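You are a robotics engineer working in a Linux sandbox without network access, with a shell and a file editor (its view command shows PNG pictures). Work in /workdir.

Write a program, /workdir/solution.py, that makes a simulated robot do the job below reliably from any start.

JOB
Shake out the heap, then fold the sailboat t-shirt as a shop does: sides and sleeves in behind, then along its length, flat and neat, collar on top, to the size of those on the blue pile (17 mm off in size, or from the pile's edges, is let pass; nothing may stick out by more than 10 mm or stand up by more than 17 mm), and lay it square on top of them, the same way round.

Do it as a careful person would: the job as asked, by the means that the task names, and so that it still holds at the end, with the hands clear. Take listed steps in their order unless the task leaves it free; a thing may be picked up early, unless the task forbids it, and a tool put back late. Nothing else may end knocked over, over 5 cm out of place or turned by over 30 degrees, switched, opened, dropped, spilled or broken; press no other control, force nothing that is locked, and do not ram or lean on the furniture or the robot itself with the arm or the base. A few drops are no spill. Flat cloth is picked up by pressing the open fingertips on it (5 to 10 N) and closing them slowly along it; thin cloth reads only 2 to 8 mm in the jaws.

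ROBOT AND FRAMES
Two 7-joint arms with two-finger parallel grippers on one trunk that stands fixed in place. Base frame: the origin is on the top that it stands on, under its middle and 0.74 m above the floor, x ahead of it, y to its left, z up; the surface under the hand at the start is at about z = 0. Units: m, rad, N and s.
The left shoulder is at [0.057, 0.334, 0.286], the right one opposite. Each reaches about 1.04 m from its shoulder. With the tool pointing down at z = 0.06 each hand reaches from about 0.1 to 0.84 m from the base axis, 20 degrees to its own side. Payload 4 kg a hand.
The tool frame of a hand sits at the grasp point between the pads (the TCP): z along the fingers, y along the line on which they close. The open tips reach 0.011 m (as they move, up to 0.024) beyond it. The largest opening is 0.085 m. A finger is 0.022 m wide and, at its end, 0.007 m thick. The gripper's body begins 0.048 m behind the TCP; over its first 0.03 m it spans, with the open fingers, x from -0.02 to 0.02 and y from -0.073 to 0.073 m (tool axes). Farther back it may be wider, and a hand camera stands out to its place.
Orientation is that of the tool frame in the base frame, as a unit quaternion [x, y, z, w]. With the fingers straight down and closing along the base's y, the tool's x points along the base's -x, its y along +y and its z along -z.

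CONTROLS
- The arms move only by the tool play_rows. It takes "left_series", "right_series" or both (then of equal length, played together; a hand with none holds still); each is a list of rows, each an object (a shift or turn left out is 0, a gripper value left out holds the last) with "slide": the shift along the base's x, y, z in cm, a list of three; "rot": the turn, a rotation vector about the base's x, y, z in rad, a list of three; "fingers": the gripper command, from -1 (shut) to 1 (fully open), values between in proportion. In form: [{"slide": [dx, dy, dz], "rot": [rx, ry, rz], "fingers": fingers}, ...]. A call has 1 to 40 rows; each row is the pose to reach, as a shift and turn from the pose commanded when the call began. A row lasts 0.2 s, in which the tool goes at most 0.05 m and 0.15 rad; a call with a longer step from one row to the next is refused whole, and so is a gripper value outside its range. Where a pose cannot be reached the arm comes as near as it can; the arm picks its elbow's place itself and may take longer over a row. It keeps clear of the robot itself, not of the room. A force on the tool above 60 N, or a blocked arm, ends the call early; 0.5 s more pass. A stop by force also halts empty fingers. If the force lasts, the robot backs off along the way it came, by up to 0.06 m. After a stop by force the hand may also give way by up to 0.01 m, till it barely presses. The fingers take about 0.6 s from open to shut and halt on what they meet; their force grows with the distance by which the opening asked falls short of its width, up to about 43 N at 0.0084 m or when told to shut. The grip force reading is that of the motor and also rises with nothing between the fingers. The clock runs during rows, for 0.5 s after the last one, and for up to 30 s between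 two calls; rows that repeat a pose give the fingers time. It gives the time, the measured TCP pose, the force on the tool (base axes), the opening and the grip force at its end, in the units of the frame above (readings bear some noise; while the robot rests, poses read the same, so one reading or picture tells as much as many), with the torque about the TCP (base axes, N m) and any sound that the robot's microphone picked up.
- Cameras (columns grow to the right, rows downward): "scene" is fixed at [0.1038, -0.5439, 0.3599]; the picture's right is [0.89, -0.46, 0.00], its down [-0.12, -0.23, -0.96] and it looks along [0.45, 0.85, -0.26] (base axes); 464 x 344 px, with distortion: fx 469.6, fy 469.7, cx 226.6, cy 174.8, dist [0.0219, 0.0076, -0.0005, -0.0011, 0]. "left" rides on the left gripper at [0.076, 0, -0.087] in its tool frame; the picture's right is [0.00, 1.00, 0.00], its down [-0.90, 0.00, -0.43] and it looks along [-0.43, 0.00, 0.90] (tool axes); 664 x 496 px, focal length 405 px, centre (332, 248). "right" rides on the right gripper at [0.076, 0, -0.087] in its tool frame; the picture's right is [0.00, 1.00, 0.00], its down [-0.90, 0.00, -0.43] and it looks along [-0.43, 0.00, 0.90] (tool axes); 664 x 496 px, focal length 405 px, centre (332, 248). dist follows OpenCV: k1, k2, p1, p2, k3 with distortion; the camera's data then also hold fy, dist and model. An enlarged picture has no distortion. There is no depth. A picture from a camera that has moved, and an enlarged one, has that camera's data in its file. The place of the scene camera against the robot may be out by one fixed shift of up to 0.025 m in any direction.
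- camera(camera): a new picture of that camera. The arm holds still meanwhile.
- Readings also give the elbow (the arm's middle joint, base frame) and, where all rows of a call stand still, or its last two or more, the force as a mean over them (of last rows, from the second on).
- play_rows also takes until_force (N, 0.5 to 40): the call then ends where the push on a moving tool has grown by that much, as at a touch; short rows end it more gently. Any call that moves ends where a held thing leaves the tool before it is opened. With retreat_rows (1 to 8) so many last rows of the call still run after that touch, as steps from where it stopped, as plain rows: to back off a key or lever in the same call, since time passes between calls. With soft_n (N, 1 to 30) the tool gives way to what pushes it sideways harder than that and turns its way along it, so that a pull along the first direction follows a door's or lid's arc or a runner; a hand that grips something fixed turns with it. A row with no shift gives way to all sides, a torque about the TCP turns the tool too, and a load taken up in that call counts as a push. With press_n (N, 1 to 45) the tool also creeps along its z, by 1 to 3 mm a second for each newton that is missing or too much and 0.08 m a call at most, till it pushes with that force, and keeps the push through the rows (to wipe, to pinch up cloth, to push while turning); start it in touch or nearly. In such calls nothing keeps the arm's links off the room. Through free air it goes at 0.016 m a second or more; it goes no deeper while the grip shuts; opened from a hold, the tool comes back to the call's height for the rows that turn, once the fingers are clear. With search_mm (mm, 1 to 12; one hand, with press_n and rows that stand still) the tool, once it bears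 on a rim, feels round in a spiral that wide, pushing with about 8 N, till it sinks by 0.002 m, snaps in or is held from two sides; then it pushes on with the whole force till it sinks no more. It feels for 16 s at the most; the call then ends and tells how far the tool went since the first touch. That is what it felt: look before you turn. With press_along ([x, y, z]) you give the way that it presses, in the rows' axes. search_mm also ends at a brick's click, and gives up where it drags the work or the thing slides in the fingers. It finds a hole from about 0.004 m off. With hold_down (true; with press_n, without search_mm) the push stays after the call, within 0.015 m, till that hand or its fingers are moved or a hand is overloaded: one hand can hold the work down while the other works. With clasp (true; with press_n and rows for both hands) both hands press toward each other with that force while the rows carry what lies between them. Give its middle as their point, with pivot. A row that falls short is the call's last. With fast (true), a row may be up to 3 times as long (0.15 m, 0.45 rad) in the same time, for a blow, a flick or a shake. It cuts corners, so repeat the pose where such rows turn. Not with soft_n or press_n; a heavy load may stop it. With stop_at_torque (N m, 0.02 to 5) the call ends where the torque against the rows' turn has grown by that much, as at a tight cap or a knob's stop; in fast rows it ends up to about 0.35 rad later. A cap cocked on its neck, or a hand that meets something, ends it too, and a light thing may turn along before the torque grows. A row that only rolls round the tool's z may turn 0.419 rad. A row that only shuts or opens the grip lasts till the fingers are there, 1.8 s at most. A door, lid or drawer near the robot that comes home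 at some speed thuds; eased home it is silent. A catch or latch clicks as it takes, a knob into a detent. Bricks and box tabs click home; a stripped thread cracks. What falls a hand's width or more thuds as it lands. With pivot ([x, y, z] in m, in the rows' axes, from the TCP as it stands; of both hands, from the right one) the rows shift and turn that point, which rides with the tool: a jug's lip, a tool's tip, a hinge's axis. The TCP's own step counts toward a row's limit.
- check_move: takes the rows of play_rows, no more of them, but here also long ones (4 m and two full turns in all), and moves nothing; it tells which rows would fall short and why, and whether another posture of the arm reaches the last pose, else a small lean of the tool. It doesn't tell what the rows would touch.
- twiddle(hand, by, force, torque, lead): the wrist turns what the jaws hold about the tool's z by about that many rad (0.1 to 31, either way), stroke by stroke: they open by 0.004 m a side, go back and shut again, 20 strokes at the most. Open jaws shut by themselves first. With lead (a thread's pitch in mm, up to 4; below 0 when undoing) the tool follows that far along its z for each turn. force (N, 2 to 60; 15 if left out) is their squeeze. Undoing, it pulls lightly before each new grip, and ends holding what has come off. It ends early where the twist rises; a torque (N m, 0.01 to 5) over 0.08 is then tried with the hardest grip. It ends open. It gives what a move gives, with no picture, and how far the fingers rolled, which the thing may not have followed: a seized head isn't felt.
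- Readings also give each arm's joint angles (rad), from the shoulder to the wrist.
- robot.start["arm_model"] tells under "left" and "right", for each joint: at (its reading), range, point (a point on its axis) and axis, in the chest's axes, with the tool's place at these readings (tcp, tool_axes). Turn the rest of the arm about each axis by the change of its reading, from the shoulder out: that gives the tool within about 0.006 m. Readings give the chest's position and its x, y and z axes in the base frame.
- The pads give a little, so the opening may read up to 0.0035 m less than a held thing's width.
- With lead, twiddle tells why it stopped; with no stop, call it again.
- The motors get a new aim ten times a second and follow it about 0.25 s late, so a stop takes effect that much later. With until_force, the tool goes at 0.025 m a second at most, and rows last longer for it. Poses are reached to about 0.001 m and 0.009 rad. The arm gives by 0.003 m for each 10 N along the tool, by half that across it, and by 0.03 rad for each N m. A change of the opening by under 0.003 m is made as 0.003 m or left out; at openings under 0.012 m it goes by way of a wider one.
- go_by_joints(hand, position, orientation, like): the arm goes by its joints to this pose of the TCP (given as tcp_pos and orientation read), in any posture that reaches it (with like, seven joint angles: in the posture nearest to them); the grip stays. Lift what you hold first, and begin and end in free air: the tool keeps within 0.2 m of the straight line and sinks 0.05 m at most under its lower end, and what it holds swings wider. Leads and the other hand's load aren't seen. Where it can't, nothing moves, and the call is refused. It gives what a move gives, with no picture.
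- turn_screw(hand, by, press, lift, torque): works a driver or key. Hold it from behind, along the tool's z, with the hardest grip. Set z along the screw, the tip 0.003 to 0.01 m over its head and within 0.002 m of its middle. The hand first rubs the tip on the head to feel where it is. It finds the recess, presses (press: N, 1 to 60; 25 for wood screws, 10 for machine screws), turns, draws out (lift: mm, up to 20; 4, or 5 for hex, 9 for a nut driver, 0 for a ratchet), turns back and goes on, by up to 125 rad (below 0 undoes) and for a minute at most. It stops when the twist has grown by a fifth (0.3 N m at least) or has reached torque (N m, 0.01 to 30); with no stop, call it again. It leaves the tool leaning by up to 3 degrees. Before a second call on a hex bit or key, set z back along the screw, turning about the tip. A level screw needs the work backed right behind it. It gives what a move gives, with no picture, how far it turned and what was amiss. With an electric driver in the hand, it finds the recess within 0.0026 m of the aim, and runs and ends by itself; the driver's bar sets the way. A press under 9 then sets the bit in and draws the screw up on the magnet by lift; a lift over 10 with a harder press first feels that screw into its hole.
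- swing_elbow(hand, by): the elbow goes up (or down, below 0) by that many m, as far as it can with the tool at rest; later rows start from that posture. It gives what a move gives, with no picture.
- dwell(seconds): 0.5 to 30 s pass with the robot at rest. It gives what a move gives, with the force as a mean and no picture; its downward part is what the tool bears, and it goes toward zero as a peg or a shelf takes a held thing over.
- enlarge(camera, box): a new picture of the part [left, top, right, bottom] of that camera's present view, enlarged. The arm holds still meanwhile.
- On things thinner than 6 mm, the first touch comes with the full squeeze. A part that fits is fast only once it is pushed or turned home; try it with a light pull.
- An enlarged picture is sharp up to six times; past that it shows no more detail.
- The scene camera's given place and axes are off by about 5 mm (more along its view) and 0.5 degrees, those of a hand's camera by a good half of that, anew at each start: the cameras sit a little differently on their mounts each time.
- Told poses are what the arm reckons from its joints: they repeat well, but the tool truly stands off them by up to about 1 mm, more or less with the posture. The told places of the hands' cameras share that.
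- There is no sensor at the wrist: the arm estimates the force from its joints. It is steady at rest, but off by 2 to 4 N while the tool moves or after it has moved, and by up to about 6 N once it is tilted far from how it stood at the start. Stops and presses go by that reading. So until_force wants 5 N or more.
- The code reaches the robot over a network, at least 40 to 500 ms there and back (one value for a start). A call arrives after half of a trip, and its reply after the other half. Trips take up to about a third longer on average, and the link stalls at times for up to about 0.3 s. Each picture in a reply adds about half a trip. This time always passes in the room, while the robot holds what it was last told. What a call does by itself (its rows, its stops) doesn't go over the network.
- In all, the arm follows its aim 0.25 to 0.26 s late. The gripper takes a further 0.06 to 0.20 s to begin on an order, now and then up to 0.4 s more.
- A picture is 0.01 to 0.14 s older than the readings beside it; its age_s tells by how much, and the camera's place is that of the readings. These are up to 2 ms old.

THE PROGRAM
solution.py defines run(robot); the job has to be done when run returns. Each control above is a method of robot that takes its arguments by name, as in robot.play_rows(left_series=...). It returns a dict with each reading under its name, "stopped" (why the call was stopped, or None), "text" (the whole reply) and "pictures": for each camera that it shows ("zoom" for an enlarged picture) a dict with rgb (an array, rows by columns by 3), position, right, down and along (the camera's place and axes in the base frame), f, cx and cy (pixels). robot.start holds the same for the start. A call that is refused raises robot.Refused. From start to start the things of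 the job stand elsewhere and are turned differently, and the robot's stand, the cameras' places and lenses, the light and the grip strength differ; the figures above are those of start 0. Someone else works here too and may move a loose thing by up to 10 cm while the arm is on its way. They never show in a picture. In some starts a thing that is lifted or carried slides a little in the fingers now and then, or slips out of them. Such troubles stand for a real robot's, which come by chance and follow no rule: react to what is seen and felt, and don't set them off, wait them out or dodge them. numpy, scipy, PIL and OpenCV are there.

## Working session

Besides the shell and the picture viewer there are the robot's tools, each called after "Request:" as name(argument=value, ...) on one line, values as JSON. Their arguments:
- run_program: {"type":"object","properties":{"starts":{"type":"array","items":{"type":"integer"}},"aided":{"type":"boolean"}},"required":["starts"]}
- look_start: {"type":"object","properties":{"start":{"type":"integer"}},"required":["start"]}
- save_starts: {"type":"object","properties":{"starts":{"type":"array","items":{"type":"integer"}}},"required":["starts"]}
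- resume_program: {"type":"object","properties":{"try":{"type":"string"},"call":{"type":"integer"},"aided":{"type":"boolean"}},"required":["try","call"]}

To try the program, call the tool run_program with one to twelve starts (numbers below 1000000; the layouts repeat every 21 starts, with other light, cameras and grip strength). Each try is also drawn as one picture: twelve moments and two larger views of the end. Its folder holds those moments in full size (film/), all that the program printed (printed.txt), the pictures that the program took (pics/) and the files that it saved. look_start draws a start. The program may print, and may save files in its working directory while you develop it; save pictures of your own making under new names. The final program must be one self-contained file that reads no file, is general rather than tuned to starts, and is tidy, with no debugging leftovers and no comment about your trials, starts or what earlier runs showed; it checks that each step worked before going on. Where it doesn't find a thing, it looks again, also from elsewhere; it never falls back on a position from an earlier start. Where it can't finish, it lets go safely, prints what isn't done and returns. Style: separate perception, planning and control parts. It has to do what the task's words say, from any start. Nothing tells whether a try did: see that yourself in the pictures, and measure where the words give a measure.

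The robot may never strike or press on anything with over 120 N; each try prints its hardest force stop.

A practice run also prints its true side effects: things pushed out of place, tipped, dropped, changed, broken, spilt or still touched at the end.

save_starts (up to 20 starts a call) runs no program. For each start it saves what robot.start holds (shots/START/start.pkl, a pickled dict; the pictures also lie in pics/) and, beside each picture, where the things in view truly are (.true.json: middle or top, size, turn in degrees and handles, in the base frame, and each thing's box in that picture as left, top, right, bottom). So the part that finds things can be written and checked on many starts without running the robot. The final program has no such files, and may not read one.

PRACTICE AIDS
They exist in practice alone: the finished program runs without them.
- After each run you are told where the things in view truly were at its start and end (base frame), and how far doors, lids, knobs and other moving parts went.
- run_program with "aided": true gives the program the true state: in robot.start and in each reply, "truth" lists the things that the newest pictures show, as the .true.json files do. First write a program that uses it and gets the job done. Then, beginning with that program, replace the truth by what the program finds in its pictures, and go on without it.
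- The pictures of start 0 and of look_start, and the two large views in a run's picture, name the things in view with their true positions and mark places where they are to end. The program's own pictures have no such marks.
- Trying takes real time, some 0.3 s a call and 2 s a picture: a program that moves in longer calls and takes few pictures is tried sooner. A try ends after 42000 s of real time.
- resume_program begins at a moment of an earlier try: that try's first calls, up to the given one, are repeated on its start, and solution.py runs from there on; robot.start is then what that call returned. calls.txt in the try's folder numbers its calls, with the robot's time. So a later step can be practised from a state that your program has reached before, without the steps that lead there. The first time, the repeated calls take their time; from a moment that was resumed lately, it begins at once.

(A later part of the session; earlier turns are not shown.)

```bash
cd /workdir && cat src/a_base.py src/b_perception.py
```

```text
import itertools

import cv2
import numpy as np
from scipy import ndimage, optimize
from scipy.spatial.transform import Rotation

HANDS = ("left", "right")
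OTHER = {"left": "right", "right": "left"}
UP = np.array([0.0, 0.0, 1.0])


class Failure(Exception):
    """A step did not work; the text says what."""


def unit(v):
    v = np.asarray(v, float)
    return v / max(np.linalg.norm(v), 1e-9)


def along(angle):
    return np.array([np.cos(angle), np.sin(angle)])


def bearing(v):
    return float(np.arctan2(v[1], v[0]))


def left_of(v):
    return np.array([-v[1], v[0]])


def wrap(angle):
    return (angle + np.pi) % (2 * np.pi) - np.pi


# ----------------------------------------------------------------------------
# The robot's geometry
#
# A hand's pose is [x, y, z, heading, lean x, lean y]: the place of the shut
# fingertips, the direction in which the hand camera stands out, and the tilt
# (rad) that moves the wrist that way from straight above the tips.
# ----------------------------------------------------------------------------

SHOULDER = {"left": np.array([0.06, 0.33, 0.286]), "right": np.array([0.06, -0.33, 0.286])}
UPPER_ARM, FOREARM, WRIST_TO_TCP, TCP_TO_TIP = 0.4208, 0.3143, 0.3095, 0.024
FULL_OPENING = 0.085
CAMERA_PLACE = np.array([0.076, 0.0, -0.087])
CAMERA_AXES = np.array([[0.0, 1.0, 0.0], [-0.903, 0.0, -0.43], [-0.43, 0.0, 0.903]])
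# Balls that cover a hand: x, y, z in the tool frame, and radius.
HAND_BALLS = np.array([
    [0, 0, 0.005, 0.022], [0, 0.035, -0.05, 0.028], [0, -0.035, -0.05, 0.028],
    [0, 0, -0.10, 0.045], [0.078, 0, -0.095, 0.035], [0, 0, -0.16, 0.05],
    [0, 0, -0.235, 0.048], [0, 0, -WRIST_TO_TCP, 0.055]])


def pose(xy, z, heading, lean=(0.0, 0.0)):
    return np.array([xy[0], xy[1], z, heading, lean[0], lean[1]], float)


def tool_frames(poses):
    """TCP positions and orientation matrices of an array of poses."""
    poses = np.atleast_2d(poses)
    c, s, zero = np.cos(poses[:, 3]), np.sin(poses[:, 3]), np.zeros(len(poses))
    upright = np.stack([c, s, zero, s, -c, zero, zero, zero, zero - 1], 1).reshape(-1, 3, 3)
    axes = Rotation.from_rotvec(np.stack([-poses[:, 5], poses[:, 4], zero], 1)).as_matrix() @ upright
    return poses[:, :3] - TCP_TO_TIP * axes[:, :, 2], axes


def pose_of(tcp, axes, near_heading):
    """The pose of a tool frame, with the heading unwound to lie near the one given."""
    back = -axes[:, 2]
    lean = unit(back[:2]) * np.arccos(np.clip(back[2], -1, 1))
    x_axis = Rotation.from_rotvec([lean[1], -lean[0], 0]).apply(axes[:, 0])
    heading = near_heading + wrap(bearing(x_axis) - near_heading)
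    return np.r_[tcp + TCP_TO_TIP * axes[:, 2], heading, lean]


class Postures:
    """An arm's elbow-up postures at an array of poses."""

    def __init__(self, hand, poses):
        poses = np.atleast_2d(poses)
        self.hand, shoulder = hand, SHOULDER[hand]
        self.tcp, self.axes = tool_frames(poses)
        self.wrist = self.tcp - WRIST_TO_TCP * self.axes[:, :, 2]
        reach = self.wrist - shoulder
        span = np.linalg.norm(reach, axis=1)
        self.azimuth = np.arctan2(reach[:, 1], reach[:, 0])
        out = np.stack([np.cos(self.azimuth), np.sin(self.azimuth), 0 * span], 1)
        spread = np.arccos(np.clip((UPPER_ARM ** 2 + span ** 2 - FOREARM ** 2) / (2 * UPPER_ARM * span), -1, 1))
        self.pitch = np.arccos(reach[:, 2] / span) - spread
        self.bend = np.arccos(np.clip((span ** 2 - UPPER_ARM ** 2 - FOREARM ** 2) / (2 * UPPER_ARM * FOREARM), -1, 1))
        self.elbow = shoulder + UPPER_ARM * (np.sin(self.pitch)[:, None] * out + np.cos(self.pitch)[:, None] * UP)
        slope = (self.pitch + self.bend)[:, None]
        across = np.cross(UP, out)
        forearm = np.stack([np.cos(slope) * out - np.sin(slope) * UP, across,
                            np.sin(slope) * out + np.cos(slope) * UP], 1)
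        local = forearm @ self.axes
        self.twist = np.arctan2(local[:, 1, 2], local[:, 0, 2])
        self.flex = np.arccos(np.clip(local[:, 2, 2], -1, 1))
        plain_roll = poses[:, 3] - self.azimuth
        self.roll = plain_roll + wrap(np.arctan2(local[:, 2, 1], local[:, 2, 0]) - plain_roll)
        # Room left to the nearest limit, in metres; a radian counts as 0.2 m.
        self.slack = np.min([span - 0.25, 0.724 - span, 0.2 * (2.0 - self.flex), 0.2 * (self.flex - 0.2),
                             0.2 * (2.85 - np.abs(self.roll)), 0.2 * (2.4 - np.abs(self.azimuth)),
                             0.2 * (2.0 - np.abs(self.twist)), 0.2 * self.pitch], axis=0)

    def joints(self):
        """Joint angles of the first posture."""
        side = -1 if self.hand == "left" else 1
        return [float(a[0]) for a in (side * self.azimuth, self.pitch, 0 * self.pitch, self.bend,
                                      -side * self.twist, self.flex, side * self.roll)]

    def balls(self):
        """Centres (pose, ball, xyz) and radii of balls that cover the hand, then the arm."""
        hand = self.tcp[:, None] + np.einsum("nij,kj->nki", self.axes, HAND_BALLS[:, :3])
        shoulder = SHOULDER[self.hand]
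        arm = [self.wrist + t * (self.elbow - self.wrist) for t in (0.25, 0.5, 0.75, 1.0)]
        arm += [shoulder + t * (self.elbow - shoulder) for t in (0.75, 0.5, 0.25)]
        return np.concatenate([hand, np.stack(arm, 1)], 1), np.r_[HAND_BALLS[:, 3], [0.055] * len(arm)]


# ----------------------------------------------------------------------------
# Perception
#
# Pictures are redrawn as maps seen from straight above, and colours are read
# as log ratios against the table's wood, which takes out light and colour cast.
# ----------------------------------------------------------------------------

CELL = 0.002
MAP_ORIGIN = np.array([-0.06, -0.76])
MAP_SIZE = (540, 760)
BLUE_GREY, BLUE_CLOTH, BLUE_DEEP = 0.27, 0.68, 0.97


def to_cell(xy):
    return (np.asarray(xy)[..., :2] - MAP_ORIGIN) / CELL


def to_world(cell):
    return np.asarray(cell) * CELL + MAP_ORIGIN


def disc(radius):
    n = 2 * int(round(radius / CELL)) + 1
    return cv2.getStructuringElement(cv2.MORPH_ELLIPSE, (n, n))


def opened(mask, radius):
    return cv2.morphologyEx(mask.astype(np.uint8), cv2.MORPH_OPEN, disc(radius)) > 0


def closed(mask, radius):
    return cv2.morphologyEx(mask.astype(np.uint8), cv2.MORPH_CLOSE, disc(radius)) > 0


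def grown(mask, radius):
    return cv2.dilate(mask.astype(np.uint8), disc(radius)) > 0


def largest_part(mask):
    count, labels, stats, _ = cv2.connectedComponentsWithStats(mask.astype(np.uint8), connectivity=4)
    if count < 2:
        return np.zeros(mask.shape, bool)
    return labels == 1 + np.argmax(stats[1:, cv2.CC_STAT_AREA])


def polygon_mask(points):
    mask = np.zeros(MAP_SIZE[::-1], np.uint8)
    cv2.fillPoly(mask, [np.round(to_cell(points) * 16).astype(np.int32)], 1, shift=4)
    return mask > 0


def area_of(mask):
    return mask.sum() * CELL ** 2


def points_of(mask):
    return to_world(np.argwhere(mask)[:, ::-1])


def outline_of(mask):
    """The outer border of a mask, counterclockwise."""
    contours, _ = cv2.findContours(mask.astype(np.uint8), cv2.RETR_EXTERNAL, cv2.CHAIN_APPROX_NONE)
    contour = max(contours, key=cv2.contourArea)
    return to_world(contour[::1 if cv2.contourArea(contour, True) > 0 else -1, 0])


def read_map(values, xy):
    """A map's values at points, interpolated."""
    cell = to_cell(xy)
    return ndimage.map_coordinates(values.astype(np.float32, copy=False), [cell[..., 1], cell[..., 0]], order=1)


def clear_of_fingers(x, y):
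    """Whether a hand camera's ray (right and down, per unit depth) passes the open fingers."""
    return (y < 0.16) | ((np.abs(x) < 0.28) & (y < 0.55))


class View:
    """A hand camera's picture: blueness, greenness and brightness against the table."""

    def __init__(self, picture):
        self.f, self.centre = picture["f"], np.array([picture["cx"], picture["cy"]])
        self.place = np.array(picture["position"], float)
        self.axes = np.array([picture["right"], picture["down"], picture["along"]], float)
        self.lens = np.array([[self.f, 0, self.centre[0]], [0, picture.get("fy", self.f), self.centre[1]], [0, 0, 1]])
        rgb = np.asarray(picture["rgb"], np.float32)
        if picture.get("dist") is not None:
            rgb = cv2.undistort(rgb, self.lens, np.array(picture["dist"], float))
        red, green, blue = cv2.split(np.log(cv2.GaussianBlur(rgb, (0, 0), 0.8) + 1))
        rows, columns = np.indices(red.shape)
        free = clear_of_fingers((columns - self.centre[0]) / self.f, (rows - self.centre[1]) / self.f)
        self.layers = np.dstack([blue - red, green - 0.6 * red - 0.4 * blue, green, free]).astype(np.float32)

    def wood_colour(self):
        """The colour of the table between the arms, or None if too little of it shows."""
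        blue, green, bright, seen = self.from_above()
        near = seen & polygon_mask(np.array([[0.07, -0.25], [0.33, -0.25], [0.33, 0.25], [0.07, 0.25]]))
        if area_of(near) < 0.02:
            return None
        near &= blue < np.percentile(blue[near], 10) + 0.15
        return np.array([np.median(layer[near]) for layer in (blue, green, bright)], np.float32)

    def balance(self, wood):
        self.layers[:, :, :3] -= wood
        return self

    def pixels(self, xyz):
        p = (np.asarray(xyz) - self.place) @ self.axes.T @ self.lens.T
        return p[..., :2] / p[..., 2:]

    def from_above(self, height=0.0):
        """Maps of blueness, greenness, brightness and what is in view, for a level plane."""
        plane = np.column_stack([[CELL, 0, 0], [0, CELL, 0], np.r_[MAP_ORIGIN, height] - self.place])
        layers = self.layers
        step = self.f * CELL / (self.place[2] - height)
        if step > 1.8:
            layers = cv2.GaussianBlur(layers, (0, 0), 0.35 * step)
        maps = cv2.warpPerspective(layers, self.lens @ self.axes @ plane, MAP_SIZE,
                                   flags=cv2.INTER_LINEAR | cv2.WARP_INVERSE_MAP)
        blue, green, bright, seen = cv2.split(maps)
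        return blue, green, bright, seen > 0.99

    def cast(self, xy, height, onto=0.0):
        """Where points at a height appear in the map of another plane."""
        return self.place[:2] + (xy - self.place[:2]) * (self.place[2] - onto) / (self.place[2] - height)


class Table:
    """The table top: its edges, which of them have a wall behind, and what else lies on it."""

    def __init__(self, views):
        votes = {kind: np.zeros(MAP_SIZE[::-1], np.int16) for kind in ("wood", "cloth", "grey", "other")}
        for view in views:
            blue, green, _, seen = view.from_above()
            wood = (blue < BLUE_GREY) & (cv2.GaussianBlur(green, (0, 0), 2) > -0.028)
            grey = (blue >= BLUE_GREY) & (blue < BLUE_CLOTH)
            cloth = blue >= BLUE_CLOTH
            for kind, mask in (("wood", wood), ("cloth", cloth), ("grey", grey), ("other", ~(wood | grey | cloth))):
                votes[kind] += mask & seen
        wood = opened(votes["wood"] > votes["other"], 0.012)
        top = largest_part(wood | grown(opened(votes["cloth"] > 0, 0.012), 0.01)) & wood
        if area_of(top) < 0.1:
            raise Failure("the table was not found")
        hull = cv2.convexHull(to_cell(outline_of(closed(top, 0.03) | top)).astype(np.float32))
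        hull = cv2.convexHull(np.vstack([hull[:, 0], to_cell(points_of(top)[::50])]).astype(np.float32))
        self.corners = to_world(cv2.approxPolyDP(hull, 0.006 / CELL, True)[:, 0].astype(float))
        self.mask = polygon_mask(self.corners)
        self.clutter = opened(self.mask & (votes["other"] > votes["wood"] + votes["cloth"]), 0.02)
        edges, walls = [], []
        for a, b in zip(self.corners, np.roll(self.corners, -1, 0)):
            outward = -left_of(unit(b - a))
            edges.append(np.r_[outward, outward @ a])
            beyond = np.linspace(a, b, 40) + 0.04 * outward
            grey, other = (read_map(votes[kind], beyond).sum() for kind in ("grey", "other"))
            if np.linalg.norm(b - a) > 0.3 and outward[0] > -0.5 and grey > 2 * other + 15:
                walls.append(edges[-1])
        self.edges, self.walls = np.array(edges), np.array(walls).reshape(-1, 3)

    def inside(self, xy):
        """Distance of points from the nearest edge, negative off the table."""
        return np.min(self.edges[:, 2] - xy[..., :2] @ self.edges[:, :2].T, axis=-1)

    def from_walls(self, xy):
        return np.min(self.walls[:, 2] - xy[..., :2] @ self.walls[:, :2].T, axis=-1, initial=1.0)


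class Box:
    """A rectangle in the plane with a collar end: x runs across it and y towards the collar."""

    def __init__(self, centre, angle, width, length, height=0.0):
        self.centre, self.angle = np.asarray(centre, float), angle
        self.width, self.length, self.height = width, length, height
        self.up = along(angle)
        self.right = -left_of(self.up)

    def at(self, x, y):
        return self.centre + np.multiply.outer(x, self.right) + np.multiply.outer(y, self.up)

    def local(self, xy):
        d = np.asarray(xy)[..., :2] - self.centre
        return np.stack([d @ self.right, d @ self.up], -1)

    def corners(self, margin=0.0):
        x, y = self.width / 2 + margin, self.length / 2 + margin
        return self.at(np.array([x, -x, -x, x]), np.array([y, y, -y, -y]))

    def distance(self, xy):
        """Distance of points from the rectangle, negative within it."""
        d = np.abs(self.local(xy)) - [self.width / 2, self.length / 2]
        return np.linalg.norm(np.maximum(d, 0), axis=-1) + np.minimum(d.max(-1), 0)


def fit_box(mask, near_angle):
    """The rectangle round a folded shirt, with its axis midway between the two long sides."""
    border, angle = outline_of(mask), near_angle
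    for _ in range(3):
        box = Box(border.mean(0), angle, 0, 0)
        x, y = box.local(border).T
        middle = np.abs(y - (y.max() + y.min()) / 2) < 0.33 * np.ptp(y)
        slopes = [np.polyfit(y[middle & side], x[middle & side], 1)[0] for side in (x < 0, x > 0)]
        angle -= np.arctan(np.mean(slopes))
    box = Box(box.centre, angle, 0, 0)
    local = box.local(border)
    low, high = local.min(0) - CELL / 2, local.max(0) + CELL / 2
    return Box(box.at(*(low + high) / 2), angle, *(high - low))


def pile_top(view, height):
    """The pale shirt on top of the pile, and whether all of it is in view."""
    blue, _, bright, seen = view.from_above(height)
    pale = seen & (blue > BLUE_CLOTH) & (blue < BLUE_DEEP)
    core = largest_part(opened(pale, 0.012))
    if area_of(core) < 0.008:
        return core, False, seen
    edge = seen & (blue > 0.45) & (blue < BLUE_DEEP) & (bright > np.median(bright[core]) - 0.4)
    top = ndimage.binary_fill_holes(largest_part(opened(edge & grown(core, 0.012), 0.004)))
    return top, bool(seen[grown(top, 0.006)].all()), seen


def pile_height(views):
    """The height at which the pile's top lies at one place in all views, or None."""
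    tops = [(view, outline_of(top)) for view in views for top, whole, _ in [pile_top(view, 0.0)] if whole]
    if len(tops) < 2 or np.ptp([view.place[:2] for view, _ in tops], axis=0).max() < 0.15:
        return None
    heights = np.arange(0.0, 0.15, 0.001)
    middles = [(view, (border.min(0) + border.max(0)) / 2) for view, border in tops]
    scatter = [np.var([view.cast(middle, 0.0, h) for view, middle in middles], axis=0).sum() for h in heights]
    return float(heights[np.argmin(scatter)])


def find_pile(views, height):
    """The top shirt of the pile as a Box, from the view most nearly above it; None if none shows it whole."""
    found = []
    for view in views:
        top, whole, _ = pile_top(view, height)
        if whole and area_of(top) > 0.015:
            found.append((np.linalg.norm(points_of(top).mean(0) - view.place[:2]), top))
    if not found:
        return None
    top = min(found, key=lambda item: item[0])[1]
    _, sides, degrees = cv2.minAreaRect(to_cell(outline_of(top)).astype(np.float32))
    box = fit_box(top, np.radians(degrees + (90 if sides[0] < sides[1] else 0)))
    y = box.local(points_of(top))[:, 1]
    collar_ahead = np.sum(y > box.length / 2 - 0.02) < np.sum(y < 0.02 - box.length / 2)
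    return Box(box.centre, wrap(box.angle + (0 if collar_ahead else np.pi)), box.width, box.length, height)


class Cloth:
    """The shirt as one view shows it: its silhouette on a level plane, and its print."""

    def __init__(self, view, table, pile, height=0.004):
        self.view = view
        self.blue, green, self.bright, seen = view.from_above(height)
        behind_pile = np.zeros_like(seen)
        if pile is not None:
            rim = pile.corners(0.022)
            shadow = np.vstack([view.cast(rim, z, height) for z in (0.0, pile.height)])
            behind_pile = polygon_mask(cv2.convexHull(shadow.astype(np.float32))[:, 0])
        self.seen = seen.copy()
        seen &= grown(table.mask, 0.05)
        core = opened(seen & (self.blue > BLUE_DEEP) & ~behind_pile, 0.008)
        level = np.median(self.bright[core]) if core.any() else 0.0
        over_pile = opened(seen & (self.blue > BLUE_DEEP) & (self.bright > level - 0.45), 0.006)
        plain = seen & (self.blue > 0.6) & ~behind_pile | over_pile & behind_pile
        vivid = seen & ((green < -0.15) | ((self.blue < -0.4) & (green > 0.08)))
        body = largest_part(opened(plain | vivid & grown(core, 0.04), 0.003) & (grown(core, 0.04) | behind_pile))
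        self.mask = ndimage.binary_fill_holes(body)
        self.print = opened(self.mask & (self.blue < BLUE_CLOTH), 0.003)
        self.area = area_of(self.mask)
        self.found = self.area > 0.008
        if self.found:
            self.whole = bool(self.seen[grown(self.mask, 0.006)].all())
            self.outline = outline_of(self.mask)
            self.centre = points_of(self.mask).mean(0)

    def edge(self, start, direction, farthest=0.4):
        """How far the cloth reaches from a point on it in a direction."""
        steps = np.arange(0, farthest, 0.001)
        off = np.flatnonzero(read_map(self.mask, start + steps[:, None] * direction) < 0.5)
        return steps[off[0]] if len(off) else farthest


def footprint(cloths):
    """What lies on the table in all views, without the parts that only stand in the way of one."""
    mask = np.ones(MAP_SIZE[::-1], bool)
    for cloth in cloths:
        mask &= cloth.mask | ~cloth.seen
    return largest_part(opened(mask & np.any([cloth.mask for cloth in cloths], axis=0), 0.004))


def far_ends(mask):
    """The two points of a shape that lie farthest apart."""
    border = outline_of(mask)
    distances = np.linalg.norm(border[:, None] - border, axis=-1)
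    return border[list(np.unravel_index(np.argmax(distances), distances.shape))]


def spot_near(mask, point, inset):
    """The middle of the cloth around a point of its border, moved to lie inset from that point."""
    cloth = points_of(mask)
    middle = cloth[np.linalg.norm(cloth - point, axis=1) < 0.05].mean(0)
    return point + inset * unit(middle - point)


def corner_of(cloth, direction, inset):
    """The point of the cloth that lies farthest in a direction, moved inwards by inset."""
    reach = cloth.outline @ unit(direction)
    return cloth.outline[reach > reach.max() - 0.002].mean(0) - inset * unit(direction)


def fit_body(cloth, near_angle):
    """The body of a shirt that lies flat, as a Box from side to side and from the hem to the collar's tips."""
    angle = near_angle
    for _ in range(4):
        frame = Box(cloth.centre, angle, 0, 0)
        x, y = frame.local(cloth.outline).T
        hem = np.median(y[(np.abs(x) < 0.07) & (y < 0)])
        lower = (y > hem + 0.04) & (y < hem + 0.22)
        (left_slope, left), (right_slope, right) = (np.polyfit(y[lower & side], x[lower & side], 1)
                                                    for side in (x < 0, x > 0))
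        angle -= np.arctan((left_slope + right_slope) / 2)
    top = y[np.abs(x - (left + right) / 2) < 0.08].max()
    width = right - left + (right_slope - left_slope) * (hem + 0.13)
    return Box(frame.at((left + right) / 2, (hem + top) / 2), frame.angle, width + CELL, top - hem + CELL)
```

```bash
cd /workdir && cat src/c_space.py src/d_plan.py src/e_control.py src/f_job.py
```

```text
# ----------------------------------------------------------------------------
# Planning: free space, ways through it, and places to look from
#
# A path is an array of poses; a move is a dict of equally long paths by hand.
# ----------------------------------------------------------------------------

POSTS = np.array([[0.06, 0.33, 0.055, 0.34], [0.06, -0.33, 0.055, 0.34], [-0.01, 0.0, 0.05, 0.9]])  # x, y, radius, top
MARGIN = 0.012
EXTRA_LEANS = np.array([np.zeros(2)] + [r * along(a) for r in (0.2, 0.4, 0.6, 0.85) for a in np.arange(8) * np.pi / 4])
SIGHT_TILT = 0.26  # from the fingers to the middle of what the hand camera sees past them


def raised(poses, dz):
    return poses + np.array([0, 0, dz, 0, 0, 0])


def turned(poses, angle):
    return poses + np.array([0, 0, 0, angle, 0, 0])


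def in_steps(move, step, turn):
    """The move cut into rows no longer than step (m) and turn (rad), and each row's place along the old paths."""
    counts = 1
    for path in move.values():
        change = np.diff(path, axis=0)
        angles = np.abs(change[:, 3]) + np.linalg.norm(change[:, 4:], axis=1)
        lengths = np.linalg.norm(change[:, :3], axis=1) + TCP_TO_TIP * np.linalg.norm(change[:, 4:], axis=1)
        counts = np.maximum(counts, np.ceil(np.maximum(lengths / step, angles / turn)).astype(int))
    places = np.concatenate([k + np.arange(1, n + 1) / n for k, n in enumerate(counts)])
    knots = np.arange(len(counts) + 1)
    return {hand: np.column_stack([np.interp(places, knots, column) for column in np.transpose(path)])
            for hand, path in move.items()}, places


def arm_gap(one, other):
    """The room between two arms' balls, pose by pose."""
    (a, a_radii), (b, b_radii) = one, other
    return (np.linalg.norm(a[:, :, None] - b[:, None], axis=-1) - a_radii[:, None] - b_radii).min((1, 2))


class Space:
    """Tells how much room the arms have among the table, the walls, the pile and the robot itself."""

    def __init__(self):
        self.table = None
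        self.pile = None

    def room(self, hand, poses):
        """Room to spare at each pose (negative where it won't do), and the arm's balls."""
        arm = Postures(hand, poses)
        centres, radii = arm.balls()
        n = len(HAND_BALLS)
        beside = np.linalg.norm(centres[:, :n, None, :2] - POSTS[:, :2], axis=-1) - POSTS[:, 2]
        posts = np.maximum(beside, centres[:, :n, None, 2] - POSTS[:, 3]).min(-1) - radii[:n]
        room = [arm.slack, posts.min(1), (centres[:, 1:n, 2] - radii[1:n]).min(1) + 0.01]
        if self.table is not None:
            room.append((self.table.from_walls(centres) - radii).min(1) + 0.005)
            room.append(self.table.inside(centres[:, :n]).min(1) + 0.08)
        if self.pile is not None:
            apart = np.maximum(self.pile.distance(centres[:, 1:n]) - 0.01, centres[:, 1:n, 2] - self.pile.height - 0.01)
            room.append((apart - radii[1:n]).min(1) + 0.01)
        return np.min(room, axis=0), (centres, radii)

    def pair_room(self, pairs):
        """Room to spare with both hands at each pair of poses."""
        (left, left_balls), (right, right_balls) = (self.room(hand, pairs[:, k]) for k, hand in enumerate(HANDS))
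        return np.min([left, right, arm_gap(left_balls, right_balls)], axis=0)

    def leaned(self, hand, path, beside=None):
        """The path leant as little as gives the arm room (beside another arm's balls): cost, path, room, balls."""
        count, kinds = len(path), len(EXTRA_LEANS)
        extra = np.tile(EXTRA_LEANS, (count, 1, 1))
        extra[0] = np.outer(np.linspace(-0.6, 0.6, kinds), along(path[0, 3]))  # both fingertips have to touch
        options = path[:, None] + np.pad(extra, ((0, 0), (0, 0), (4, 0)))
        room, (centres, radii) = self.room(hand, options.reshape(-1, 6))
        if beside is not None:
            room = np.minimum(room, arm_gap((centres, radii), (np.repeat(beside[0], kinds, 0), beside[1])))
        room = room.reshape(count, kinds)
        low = np.clip(1.3 - path[:, 2:3] / 0.15, 0.2, 1.0)
        cost = 300 * np.clip(MARGIN - room, 0, None) + 2 * low * (extra ** 2).sum(-1)
        total, back = cost[0], []
        for k in range(1, count):
            ways = total[:, None] + 2 * ((extra[k - 1][:, None] - extra[k]) ** 2).sum(-1)
            back.append(ways.argmin(0))
            total = ways.min(0) + cost[k]
        picks = [int(total.argmin())]
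        for step in back[::-1]:
            picks.insert(0, step[picks[0]])
        chosen = np.arange(count), picks
        return total.min(), options[chosen], room[chosen].min(), (centres.reshape(count, kinds, -1, 3)[chosen], radii)

    def ways_round(self, hand, path):
        """The path with the gripper put round either way (it grips alike after a half turn), leant to fit."""
        roll = Postures(hand, path).roll
        middle = np.round(-(roll.max() + roll.min()) / 2 / np.pi)
        options = []
        for halves in (middle - 1, middle, middle + 1):
            farthest = np.abs(roll + halves * np.pi).max()
            if farthest < 3.7 or halves == middle:
                plain = turned(path, halves * np.pi)
                cost, *rest = self.leaned(hand, plain)
                options.append((cost + 0.05 * farthest, *rest, plain))
        return options

    def fit(self, paths):
        """Gives each of one or two paths to a hand so that the arms have room: cost, move and room."""
        if len(paths) == 1:
            return min(((cost, {hand: path}, room) for hand in HANDS
                        for cost, path, room, *_ in self.ways_round(hand, paths[0])), key=lambda option: option[0])
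        pairs = [pair for order in (paths, paths[::-1])
                 for pair in itertools.product(*(self.ways_round(hand, path) for hand, path in zip(HANDS, order)))]
        best = np.inf, None, -1.0
        for pair in sorted(pairs, key=lambda pair: pair[0][0] + pair[1][0]):
            if pair[0][0] + pair[1][0] >= best[0]:
                break
            fits = [option[:4] for option in pair]
            if arm_gap(fits[0][3], fits[1][3]).min() < MARGIN:
                for k in (0, 1, 0):
                    fits[k] = self.leaned(HANDS[k], pair[k][4], fits[1 - k][3])
            move = {hand: fitted[1] for hand, fitted in zip(HANDS, fits)}
            rows, _ = in_steps({hand: np.vstack([path[0], path]) for hand, path in move.items()}, 0.04, 0.2)
            room = self.pair_room(np.stack([rows[hand] for hand in HANDS], 1)).min()
            crossed = np.max(move["right"][:, 1] - move["left"][:, 1])
            cost = fits[0][0] + fits[1][0] + 600 * max(0.0, -room) + 30 * max(0.0, crossed - 0.03)
            if cost < best[0]:
                best = cost, move, room
        return best

    def parks(self, hand):
        """Poses in which a hand waits, the one farthest from the other arm first."""
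        side = 1 if hand == "left" else -1
        poses = np.array([pose(SHOULDER[hand][:2] + 0.33 * along(side * a), 0.20, side * a)
                          for a in (0.6, 0.2, -0.2, -0.6, -1.0)])
        room = self.room(hand, poses)[0]
        return poses[room >= min(0.01, room.max())]

    def way(self, start, goal):
        """A list of pairs of poses by which both empty hands get from one pair to another, or None.

        Where the straight way is blocked, trees of free ways are grown from both ends until they meet.
        """
        ends = np.array([start, goal])
        tightness = self.pair_room(ends) - 0.004

        def distance(a, b):
            return np.abs((a - b) * [1, 1, 1, 0.15, 0.25, 0.25]).max((-1, -2))

        def advance(a, b):
            rows = np.linspace(a, b, int(distance(a, b) / 0.02) + 2)
            needed = np.minimum(tightness + 0.05 * distance(rows[:, None], ends), 0.005).min(1)
            blocked = np.flatnonzero(self.pair_room(rows) < needed)
            return rows[max(blocked[0] - 2, 0)] if len(blocked) else b

        def grow(tree, target):
            branch = tree[int(np.argmin(distance(np.array([branch[-1] for branch in tree]), target)))]
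            tree.append(branch + [advance(branch[-1], target)])
            return tree[-1]

        random = np.random.default_rng(0)
        trees, target = ([[start]], [[goal]]), goal
        for attempt in range(1500):
            first = grow(trees[attempt % 2], target)
            second = grow(trees[1 - attempt % 2], first[-1])
            if second[-1] is first[-1]:
                break
            target = start + random.random((2, 1)).round() * (goal - start)
            moved = random.random((2, 1)) < 0.7
            target = target + moved * random.normal(0, [0.15, 0.15, 0.12, 0.7, 0.25, 0.25], (2, 6))
            target[:, 2] = np.maximum(target[:, 2], ends[:, :, 2].min())
        else:
            return None
        route = (first + second[-2::-1])[::-1 if attempt % 2 else 1]
        for _ in range(2):
            route = [p for a, b in zip(route, route[1:]) for p in np.linspace(a, b, 4)[:-1]] + route[-1:]
            short, k = route[:1], 0
            while k < len(route) - 1:
                k = next((n for n in range(len(route) - 1, k + 1, -1) if advance(route[k], route[n]) is route[n]), k + 1)
                short.append(route[k])
            route = short
        return route

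    def lookouts(self, hand, points, now, height):
        """Poses from which the hand's camera sees the points, best first, with the camera's places."""
        target = (points.min(0) + points.max(0)) / 2
        offsets = [np.zeros(2)] + [r * along(a) for r in (0.1, 0.2, 0.3, 0.42) for a in np.arange(8) * np.pi / 4]
        grid = np.array([[*(target[:2] + offset), height + rise, heading] for offset in offsets
                         for rise in (0.0, 0.07, 0.14) for heading in np.arange(-4, 4) * np.pi / 4])
        place = grid[:, :3]
        aim = target - place
        slant = np.arctan2(np.linalg.norm(aim[:, :2], axis=1), -aim[:, 2])
        lean = -SIGHT_TILT * along(grid[:, 3]).T - aim[:, :2] * (slant / (np.linalg.norm(aim[:, :2], axis=1) + 1e-9))[:, None]
        poses = np.column_stack([grid, lean])
        tcp, axes = tool_frames(poses)
        poses[:, :3] += place - (tcp + axes @ CAMERA_PLACE)
        poses[:, 3] -= 2 * np.pi * np.round(Postures(hand, poses).roll / (2 * np.pi))
        room, (centres, radii) = self.room(hand, poses)
        rays = (points[None] - place[:, None]) @ axes @ CAMERA_AXES.T
        x, y = rays[..., 0] / rays[..., 2], rays[..., 1] / rays[..., 2]
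        missed = 1 - ((np.abs(x) < 0.76) & (y > -0.57) & clear_of_fingers(x * 1.05, y + 0.02)).mean(1)
        cost = (10 * missed + slant + 1.5 * (place[:, 2] - height) + 0.04 * np.abs(poses[:, 3] - now[3])
                + 0.1 * np.linalg.norm(poses[:, 4:], axis=1))
        order = [k for k in np.argsort(cost) if room[k] > 0.012]
        return [(cost[k], poses[k], place[k], (centres[k:k + 1], radii)) for k in order]

    def viewpoints(self, points, now, height, pair):
        """Poses for both hands to look at the points, and the hands that look (two, apart, if pair), best first."""
        def hides(place, balls):
            centres, radii = balls[0][0], balls[1]
            rays = points - place
            share = np.clip((centres - place) @ rays.T / (rays ** 2).sum(1), 0, 1)
            distance = np.linalg.norm(place + share[..., None] * rays - centres[:, None], axis=-1)
            return (distance < radii[:, None] + 0.015).any()

        lookouts = {hand: self.lookouts(hand, points, now[hand], height) for hand in HANDS}
        ranked = sorted(((item, hand) for hand in HANDS for item in lookouts[hand][:40]), key=lambda e: e[0][0])
        for (_, first, place, balls), hand in ranked:
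            other = OTHER[hand]
            if pair:
                for _, second, there, its_balls in lookouts[other][:250]:
                    if (np.linalg.norm(there[:2] - place[:2]) > 0.19 and arm_gap(balls, its_balls)[0] > 0.03
                            and not hides(place, its_balls) and not hides(there, balls)):
                        return {hand: first, other: second}, [hand, other]
            else:
                for rest in (now[other], *self.parks(other)):
                    its_balls = Postures(other, rest).balls()
                    if rest[2] > 0.15 and arm_gap(balls, its_balls)[0] > 0.03 and not hides(place, its_balls):
                        return {hand: first, other: rest}, [hand]
        raise Failure("no place to look from was found")


# ----------------------------------------------------------------------------
# Planning: the paths of the steps
#
# Each function gives the hands' paths from the pinch to the release; Space.fit
# then decides which hand takes which.
# ----------------------------------------------------------------------------

ON_TABLE, LAID = 0.004, 0.012


def carry_over(grips, headings, stations, half, final_headings):
    """Two paths that lift two grips and take them side by side through stations (middle, z, direction, lean).

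    The first grip ends on the left of the stations' direction.
    """
    first_middle, first_z, direction, _ = stations[0]
    middle, span = (grips[0] + grips[1]) / 2, grips[0] - grips[1]
    turn = wrap(bearing(left_of(direction)) - bearing(span))
    paths = []
    for side, grip, heading, final in zip((1, -1), grips, headings, final_headings):
        final = heading + turn + wrap(2 * (final - heading - turn)) / 2
        knots = [pose(grip, ON_TABLE, heading), pose(grip, 0.08, heading)]
        for share in np.arange(1, 7) / 7:
            apart = np.linalg.norm(span) / 2 * (1 - share) + half * share
            place = middle + share * (first_middle - middle) + side * apart * along(bearing(span) + share * turn)
            knots.append(pose(place, 0.08 + (first_z - 0.08) * share ** 0.5, heading + share * (final - heading)))
        knots += [pose(place + side * half * left_of(way), z, final, lean) for place, z, way, lean in stations]
        paths.append(np.array(knots))
    return paths


def fold_over(grip, end, heading, rise, end_z, lean, start_z=ON_TABLE):
    """A path on an arch from a grip to its end; rise is the arch's height against half its span."""
    angles = np.linspace(0, np.pi, 7)
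    share = (1 - np.cos(angles)) / 2
    z = start_z + share * (end_z - start_z) + rise * np.linalg.norm(end - grip) / 2 * np.sin(angles)
    leans = np.outer(np.clip(angles / np.pi * 1.2, 0, 1) * lean, unit(end - grip))
    return np.column_stack([grip + np.outer(share, end - grip), z, np.full(7, heading), leans])


# ----------------------------------------------------------------------------
# Control
# ----------------------------------------------------------------------------

PRESS = 7.0
EMPTY_JAWS = 0.0007


def tip_drop(opening):
    """How much higher the fingertips stand at this opening than when shut."""
    return 0.057 * (1 - np.sqrt(1 - ((opening / 2 - 0.005) / 0.057) ** 2))


class Arms:
    """Moves the two hands and takes their pictures."""

    def __init__(self, robot, space):
        self.robot, self.space = robot, space
        self.wood = {}
        self.pose = {}
        self.read(robot.start)

    def read(self, reply):
        self.reply = reply
        for hand in HANDS:
            tcp = np.array(reply[f"{hand}_tcp_pos"], float)
            axes = Rotation.from_quat(reply[f"{hand}_orientation"]).as_matrix()
            self.pose[hand] = pose_of(tcp, axes, 0.0)
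            roll = reply[f"{hand}_joint angles"][6] * (-1 if hand == "left" else 1)
            self.pose[hand][3] += 2 * np.pi * np.round((roll - Postures(hand, self.pose[hand]).roll[0]) / (2 * np.pi))

    def jaws(self, hand):
        return self.reply[f"{hand}_gripper_width"]

    def holds(self, hand):
        return EMPTY_JAWS < self.jaws(hand)

    def play(self, rows, openings=None, **options):
        """One call that plays rows of poses; openings has a width (or None) for each row."""
        series = {}
        for hand, path in rows.items():
            (tcp,), (axes,) = tool_frames(self.pose[hand])
            tcps, frames = tool_frames(path)
            turns = Rotation.from_matrix(frames @ axes.T).as_rotvec()
            series[f"{hand}_series"] = [{"slide": (100 * (p - tcp)).tolist(), "rot": r.tolist()}
                                        for p, r in zip(tcps, turns)]
            for row, width in zip(series[f"{hand}_series"], [] if openings is None else openings):
                if width is not None:
                    row["fingers"] = float(np.clip(2 * width / FULL_OPENING - 1, -1, 1))
        self.read(self.robot.play_rows(**series, **options))

    def follow(self, move, step=0.04, turn=0.14, openings=None):
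        """Goes along a move from the present poses; openings has a width (or None) for each of its poses."""
        rows, places = in_steps({hand: np.vstack([self.pose[hand], path]) for hand, path in move.items()}, step, turn)
        widths = [None if openings is None else openings[int(np.ceil(place - 1e-9)) - 1] for place in places]
        options = {"fast": True} if step > 0.048 or turn > 0.148 else {}
        for first in range(0, len(places), 40):
            part = {hand: path[first:first + 40] for hand, path in rows.items()}
            self.play(part, widths[first:first + 40], **options)
            short = max(np.linalg.norm(self.pose[hand][:3] - path[-1, :3]) for hand, path in part.items())
            if self.reply["stopped"] or short > 0.02:
                raise Failure(f"a move ended short by {short:.3f} m ({self.reply['stopped'] or 'out of reach'})")

    def travel(self, goal, opening, lowest):
        """Brings the empty hands to poses, crossing no lower than lowest; a hand without one keeps out of the way."""
        choices = [[goal[hand]] if hand in goal else [self.pose[hand], *self.space.parks(hand)] for hand in HANDS]
        goals = np.array(list(itertools.product(*choices)))
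        ends = np.array([[self.pose[hand] for hand in HANDS], goals[np.argmax(self.space.pair_room(goals).clip(max=0.01))]])
        clear = ends.copy()
        clear[..., 2] = np.maximum(clear[..., 2], lowest)
        route = self.space.way(*clear)
        if route is None:
            raise Failure("no free way for the arms was found")
        route = np.array([ends[0], *route, ends[1]])
        moving = np.abs(np.diff(route, axis=0)).max((1, 2)) > 0.003
        moving[-1] |= not moving.any()
        self.follow({hand: route[1:][moving, k] for k, hand in enumerate(HANDS)}, 0.08, 0.3, [opening] * moving.sum())

    def take_posture(self, hand, goal):
        """Goes by the joints, to end with the elbow up and the wrist unwound."""
        arm = Postures(hand, goal)
        self.read(self.robot.go_by_joints(hand=hand, position=arm.tcp[0].tolist(), like=arm.joints(),
                                          orientation=Rotation.from_matrix(arm.axes[0]).as_quat().tolist()))

    def picture(self, hand, points=None):
        """A View from a hand's camera; with points, enlarged to the part that holds them."""
        if points is None:
            return View(self.robot.camera(camera=hand)["pictures"][hand])
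        camera = self.robot.start["pictures"][hand]
        (tcp,), (axes,) = tool_frames(self.pose[hand])
        rays = (points - tcp - axes @ CAMERA_PLACE) @ axes @ CAMERA_AXES.T
        pixels = camera["f"] * rays[:, :2] / rays[:, 2:] + [camera["cx"], camera["cy"]]
        size = np.array(camera["rgb"].shape[1::-1])
        half = size / 2 * min(1.0, np.max((np.ptp(pixels, axis=0) + 16) / size))
        middle = np.clip((pixels.min(0) + pixels.max(0)) / 2, half, size - half)
        box = [int(round(v)) for v in (*(middle - half), *(middle + half))]
        return View(self.robot.enlarge(camera=hand, box=box)["pictures"]["zoom"])

    def look(self, points, height=0.5, pair=False, lowest=0.08):
        """Views of the points from above: one, or two from places apart."""
        goal, hands = self.space.viewpoints(points, self.pose, height, pair)
        self.travel(goal, FULL_OPENING, lowest)
        return [self.picture(hand, points).balance(self.wood[hand]) for hand in hands]

    def pinch(self, grips, opening, sweeps=None, closing=6):
        """Presses the open fingertips on the cloth and shuts them slowly, so as to end at the grips' poses.

        With a sweep (a level unit vector) the finger on that side stays where it is, and the other comes to it.
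        """
        widths = np.r_[opening, opening, np.linspace(opening, 0, closing + 1)[1:], 0, 0]
        shifts, touch = {}, {}
        for hand, grip in grips.items():
            sweep = sweeps[hand] if sweeps else 0.05 * left_of(along(grip[3]))
            shifts[hand] = np.outer(widths / 2, np.r_[-sweep, 0, 0, 0, 0])
            touch[hand] = raised(grip + shifts[hand][0], 0.011 * np.linalg.norm(grip[4:]) - tip_drop(opening))
        self.follow({hand: np.array([raised(p, 0.015), p]) for hand, p in touch.items()}, 0.045)
        self.play({hand: self.pose[hand] + shifts[hand] - shifts[hand][0] for hand in grips}, widths,
                  press_n=PRESS, press_along=[0, 0, -1])

    def release(self, hands, opening=0.03, away=0.025):
        """Opens the fingers, the lower one staying where it is, and draws the hands back along their fingers."""
        move = {}
        for hand in hands:
            here = self.pose[hand]
            axes = tool_frames(here)[1][0]
            upper = axes[:, 1] * np.clip(axes[2, 1] / 0.3, -1, 1) * (opening - self.jaws(hand)) / 2
            shifts = [upper / 2, upper, upper - 0.015 * axes[:, 2], upper - 0.04 * axes[:, 2] + 0.004 * UP,
                      upper - 0.04 * axes[:, 2] + away * UP]
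            move[hand] = here + np.pad(shifts, ((0, 0), (0, 3)))
        self.follow(move, 0.045, openings=[opening] + [None] * 4)


# ----------------------------------------------------------------------------
# The job
# ----------------------------------------------------------------------------

class Job:
    def __init__(self, robot):
        self.space = Space()
        self.arms = Arms(robot, self.space)

    def survey(self):
        """Finds the table and the pile, and returns the views taken."""
        arms = self.arms
        sides = dict(zip(HANDS, (1, -1)))
        near = {hand: pose([0.40, 0.17 * side], 0.43, 0.0) for hand, side in sides.items()}
        far = {hand: pose([0.46, 0.17 * side], 0.44, -side * (np.pi - 0.15), [-0.2, 0.0]) for hand, side in sides.items()}
        odd = [hand for hand in HANDS if arms.reply[f"{hand}_joint angles"][1] < 0.0]
        if odd:
            arms.travel({hand: arms.pose[hand] if hand in odd else near[hand] for hand in HANDS}, FULL_OPENING, 0.2)
        for hand in odd:
            arms.take_posture(hand, near[hand])
        views = []
        for station in (near, far):
            arms.travel(station, FULL_OPENING, 0.2)
            views += [arms.picture(hand) for hand in HANDS]
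        arms.wood = {hand: view.wood_colour() for hand, view in zip(HANDS, views)}
        for hand, view in zip(HANDS * 2, views):
            view.balance(arms.wood[hand])
        self.table = self.space.table = Table(views)
        return views
```

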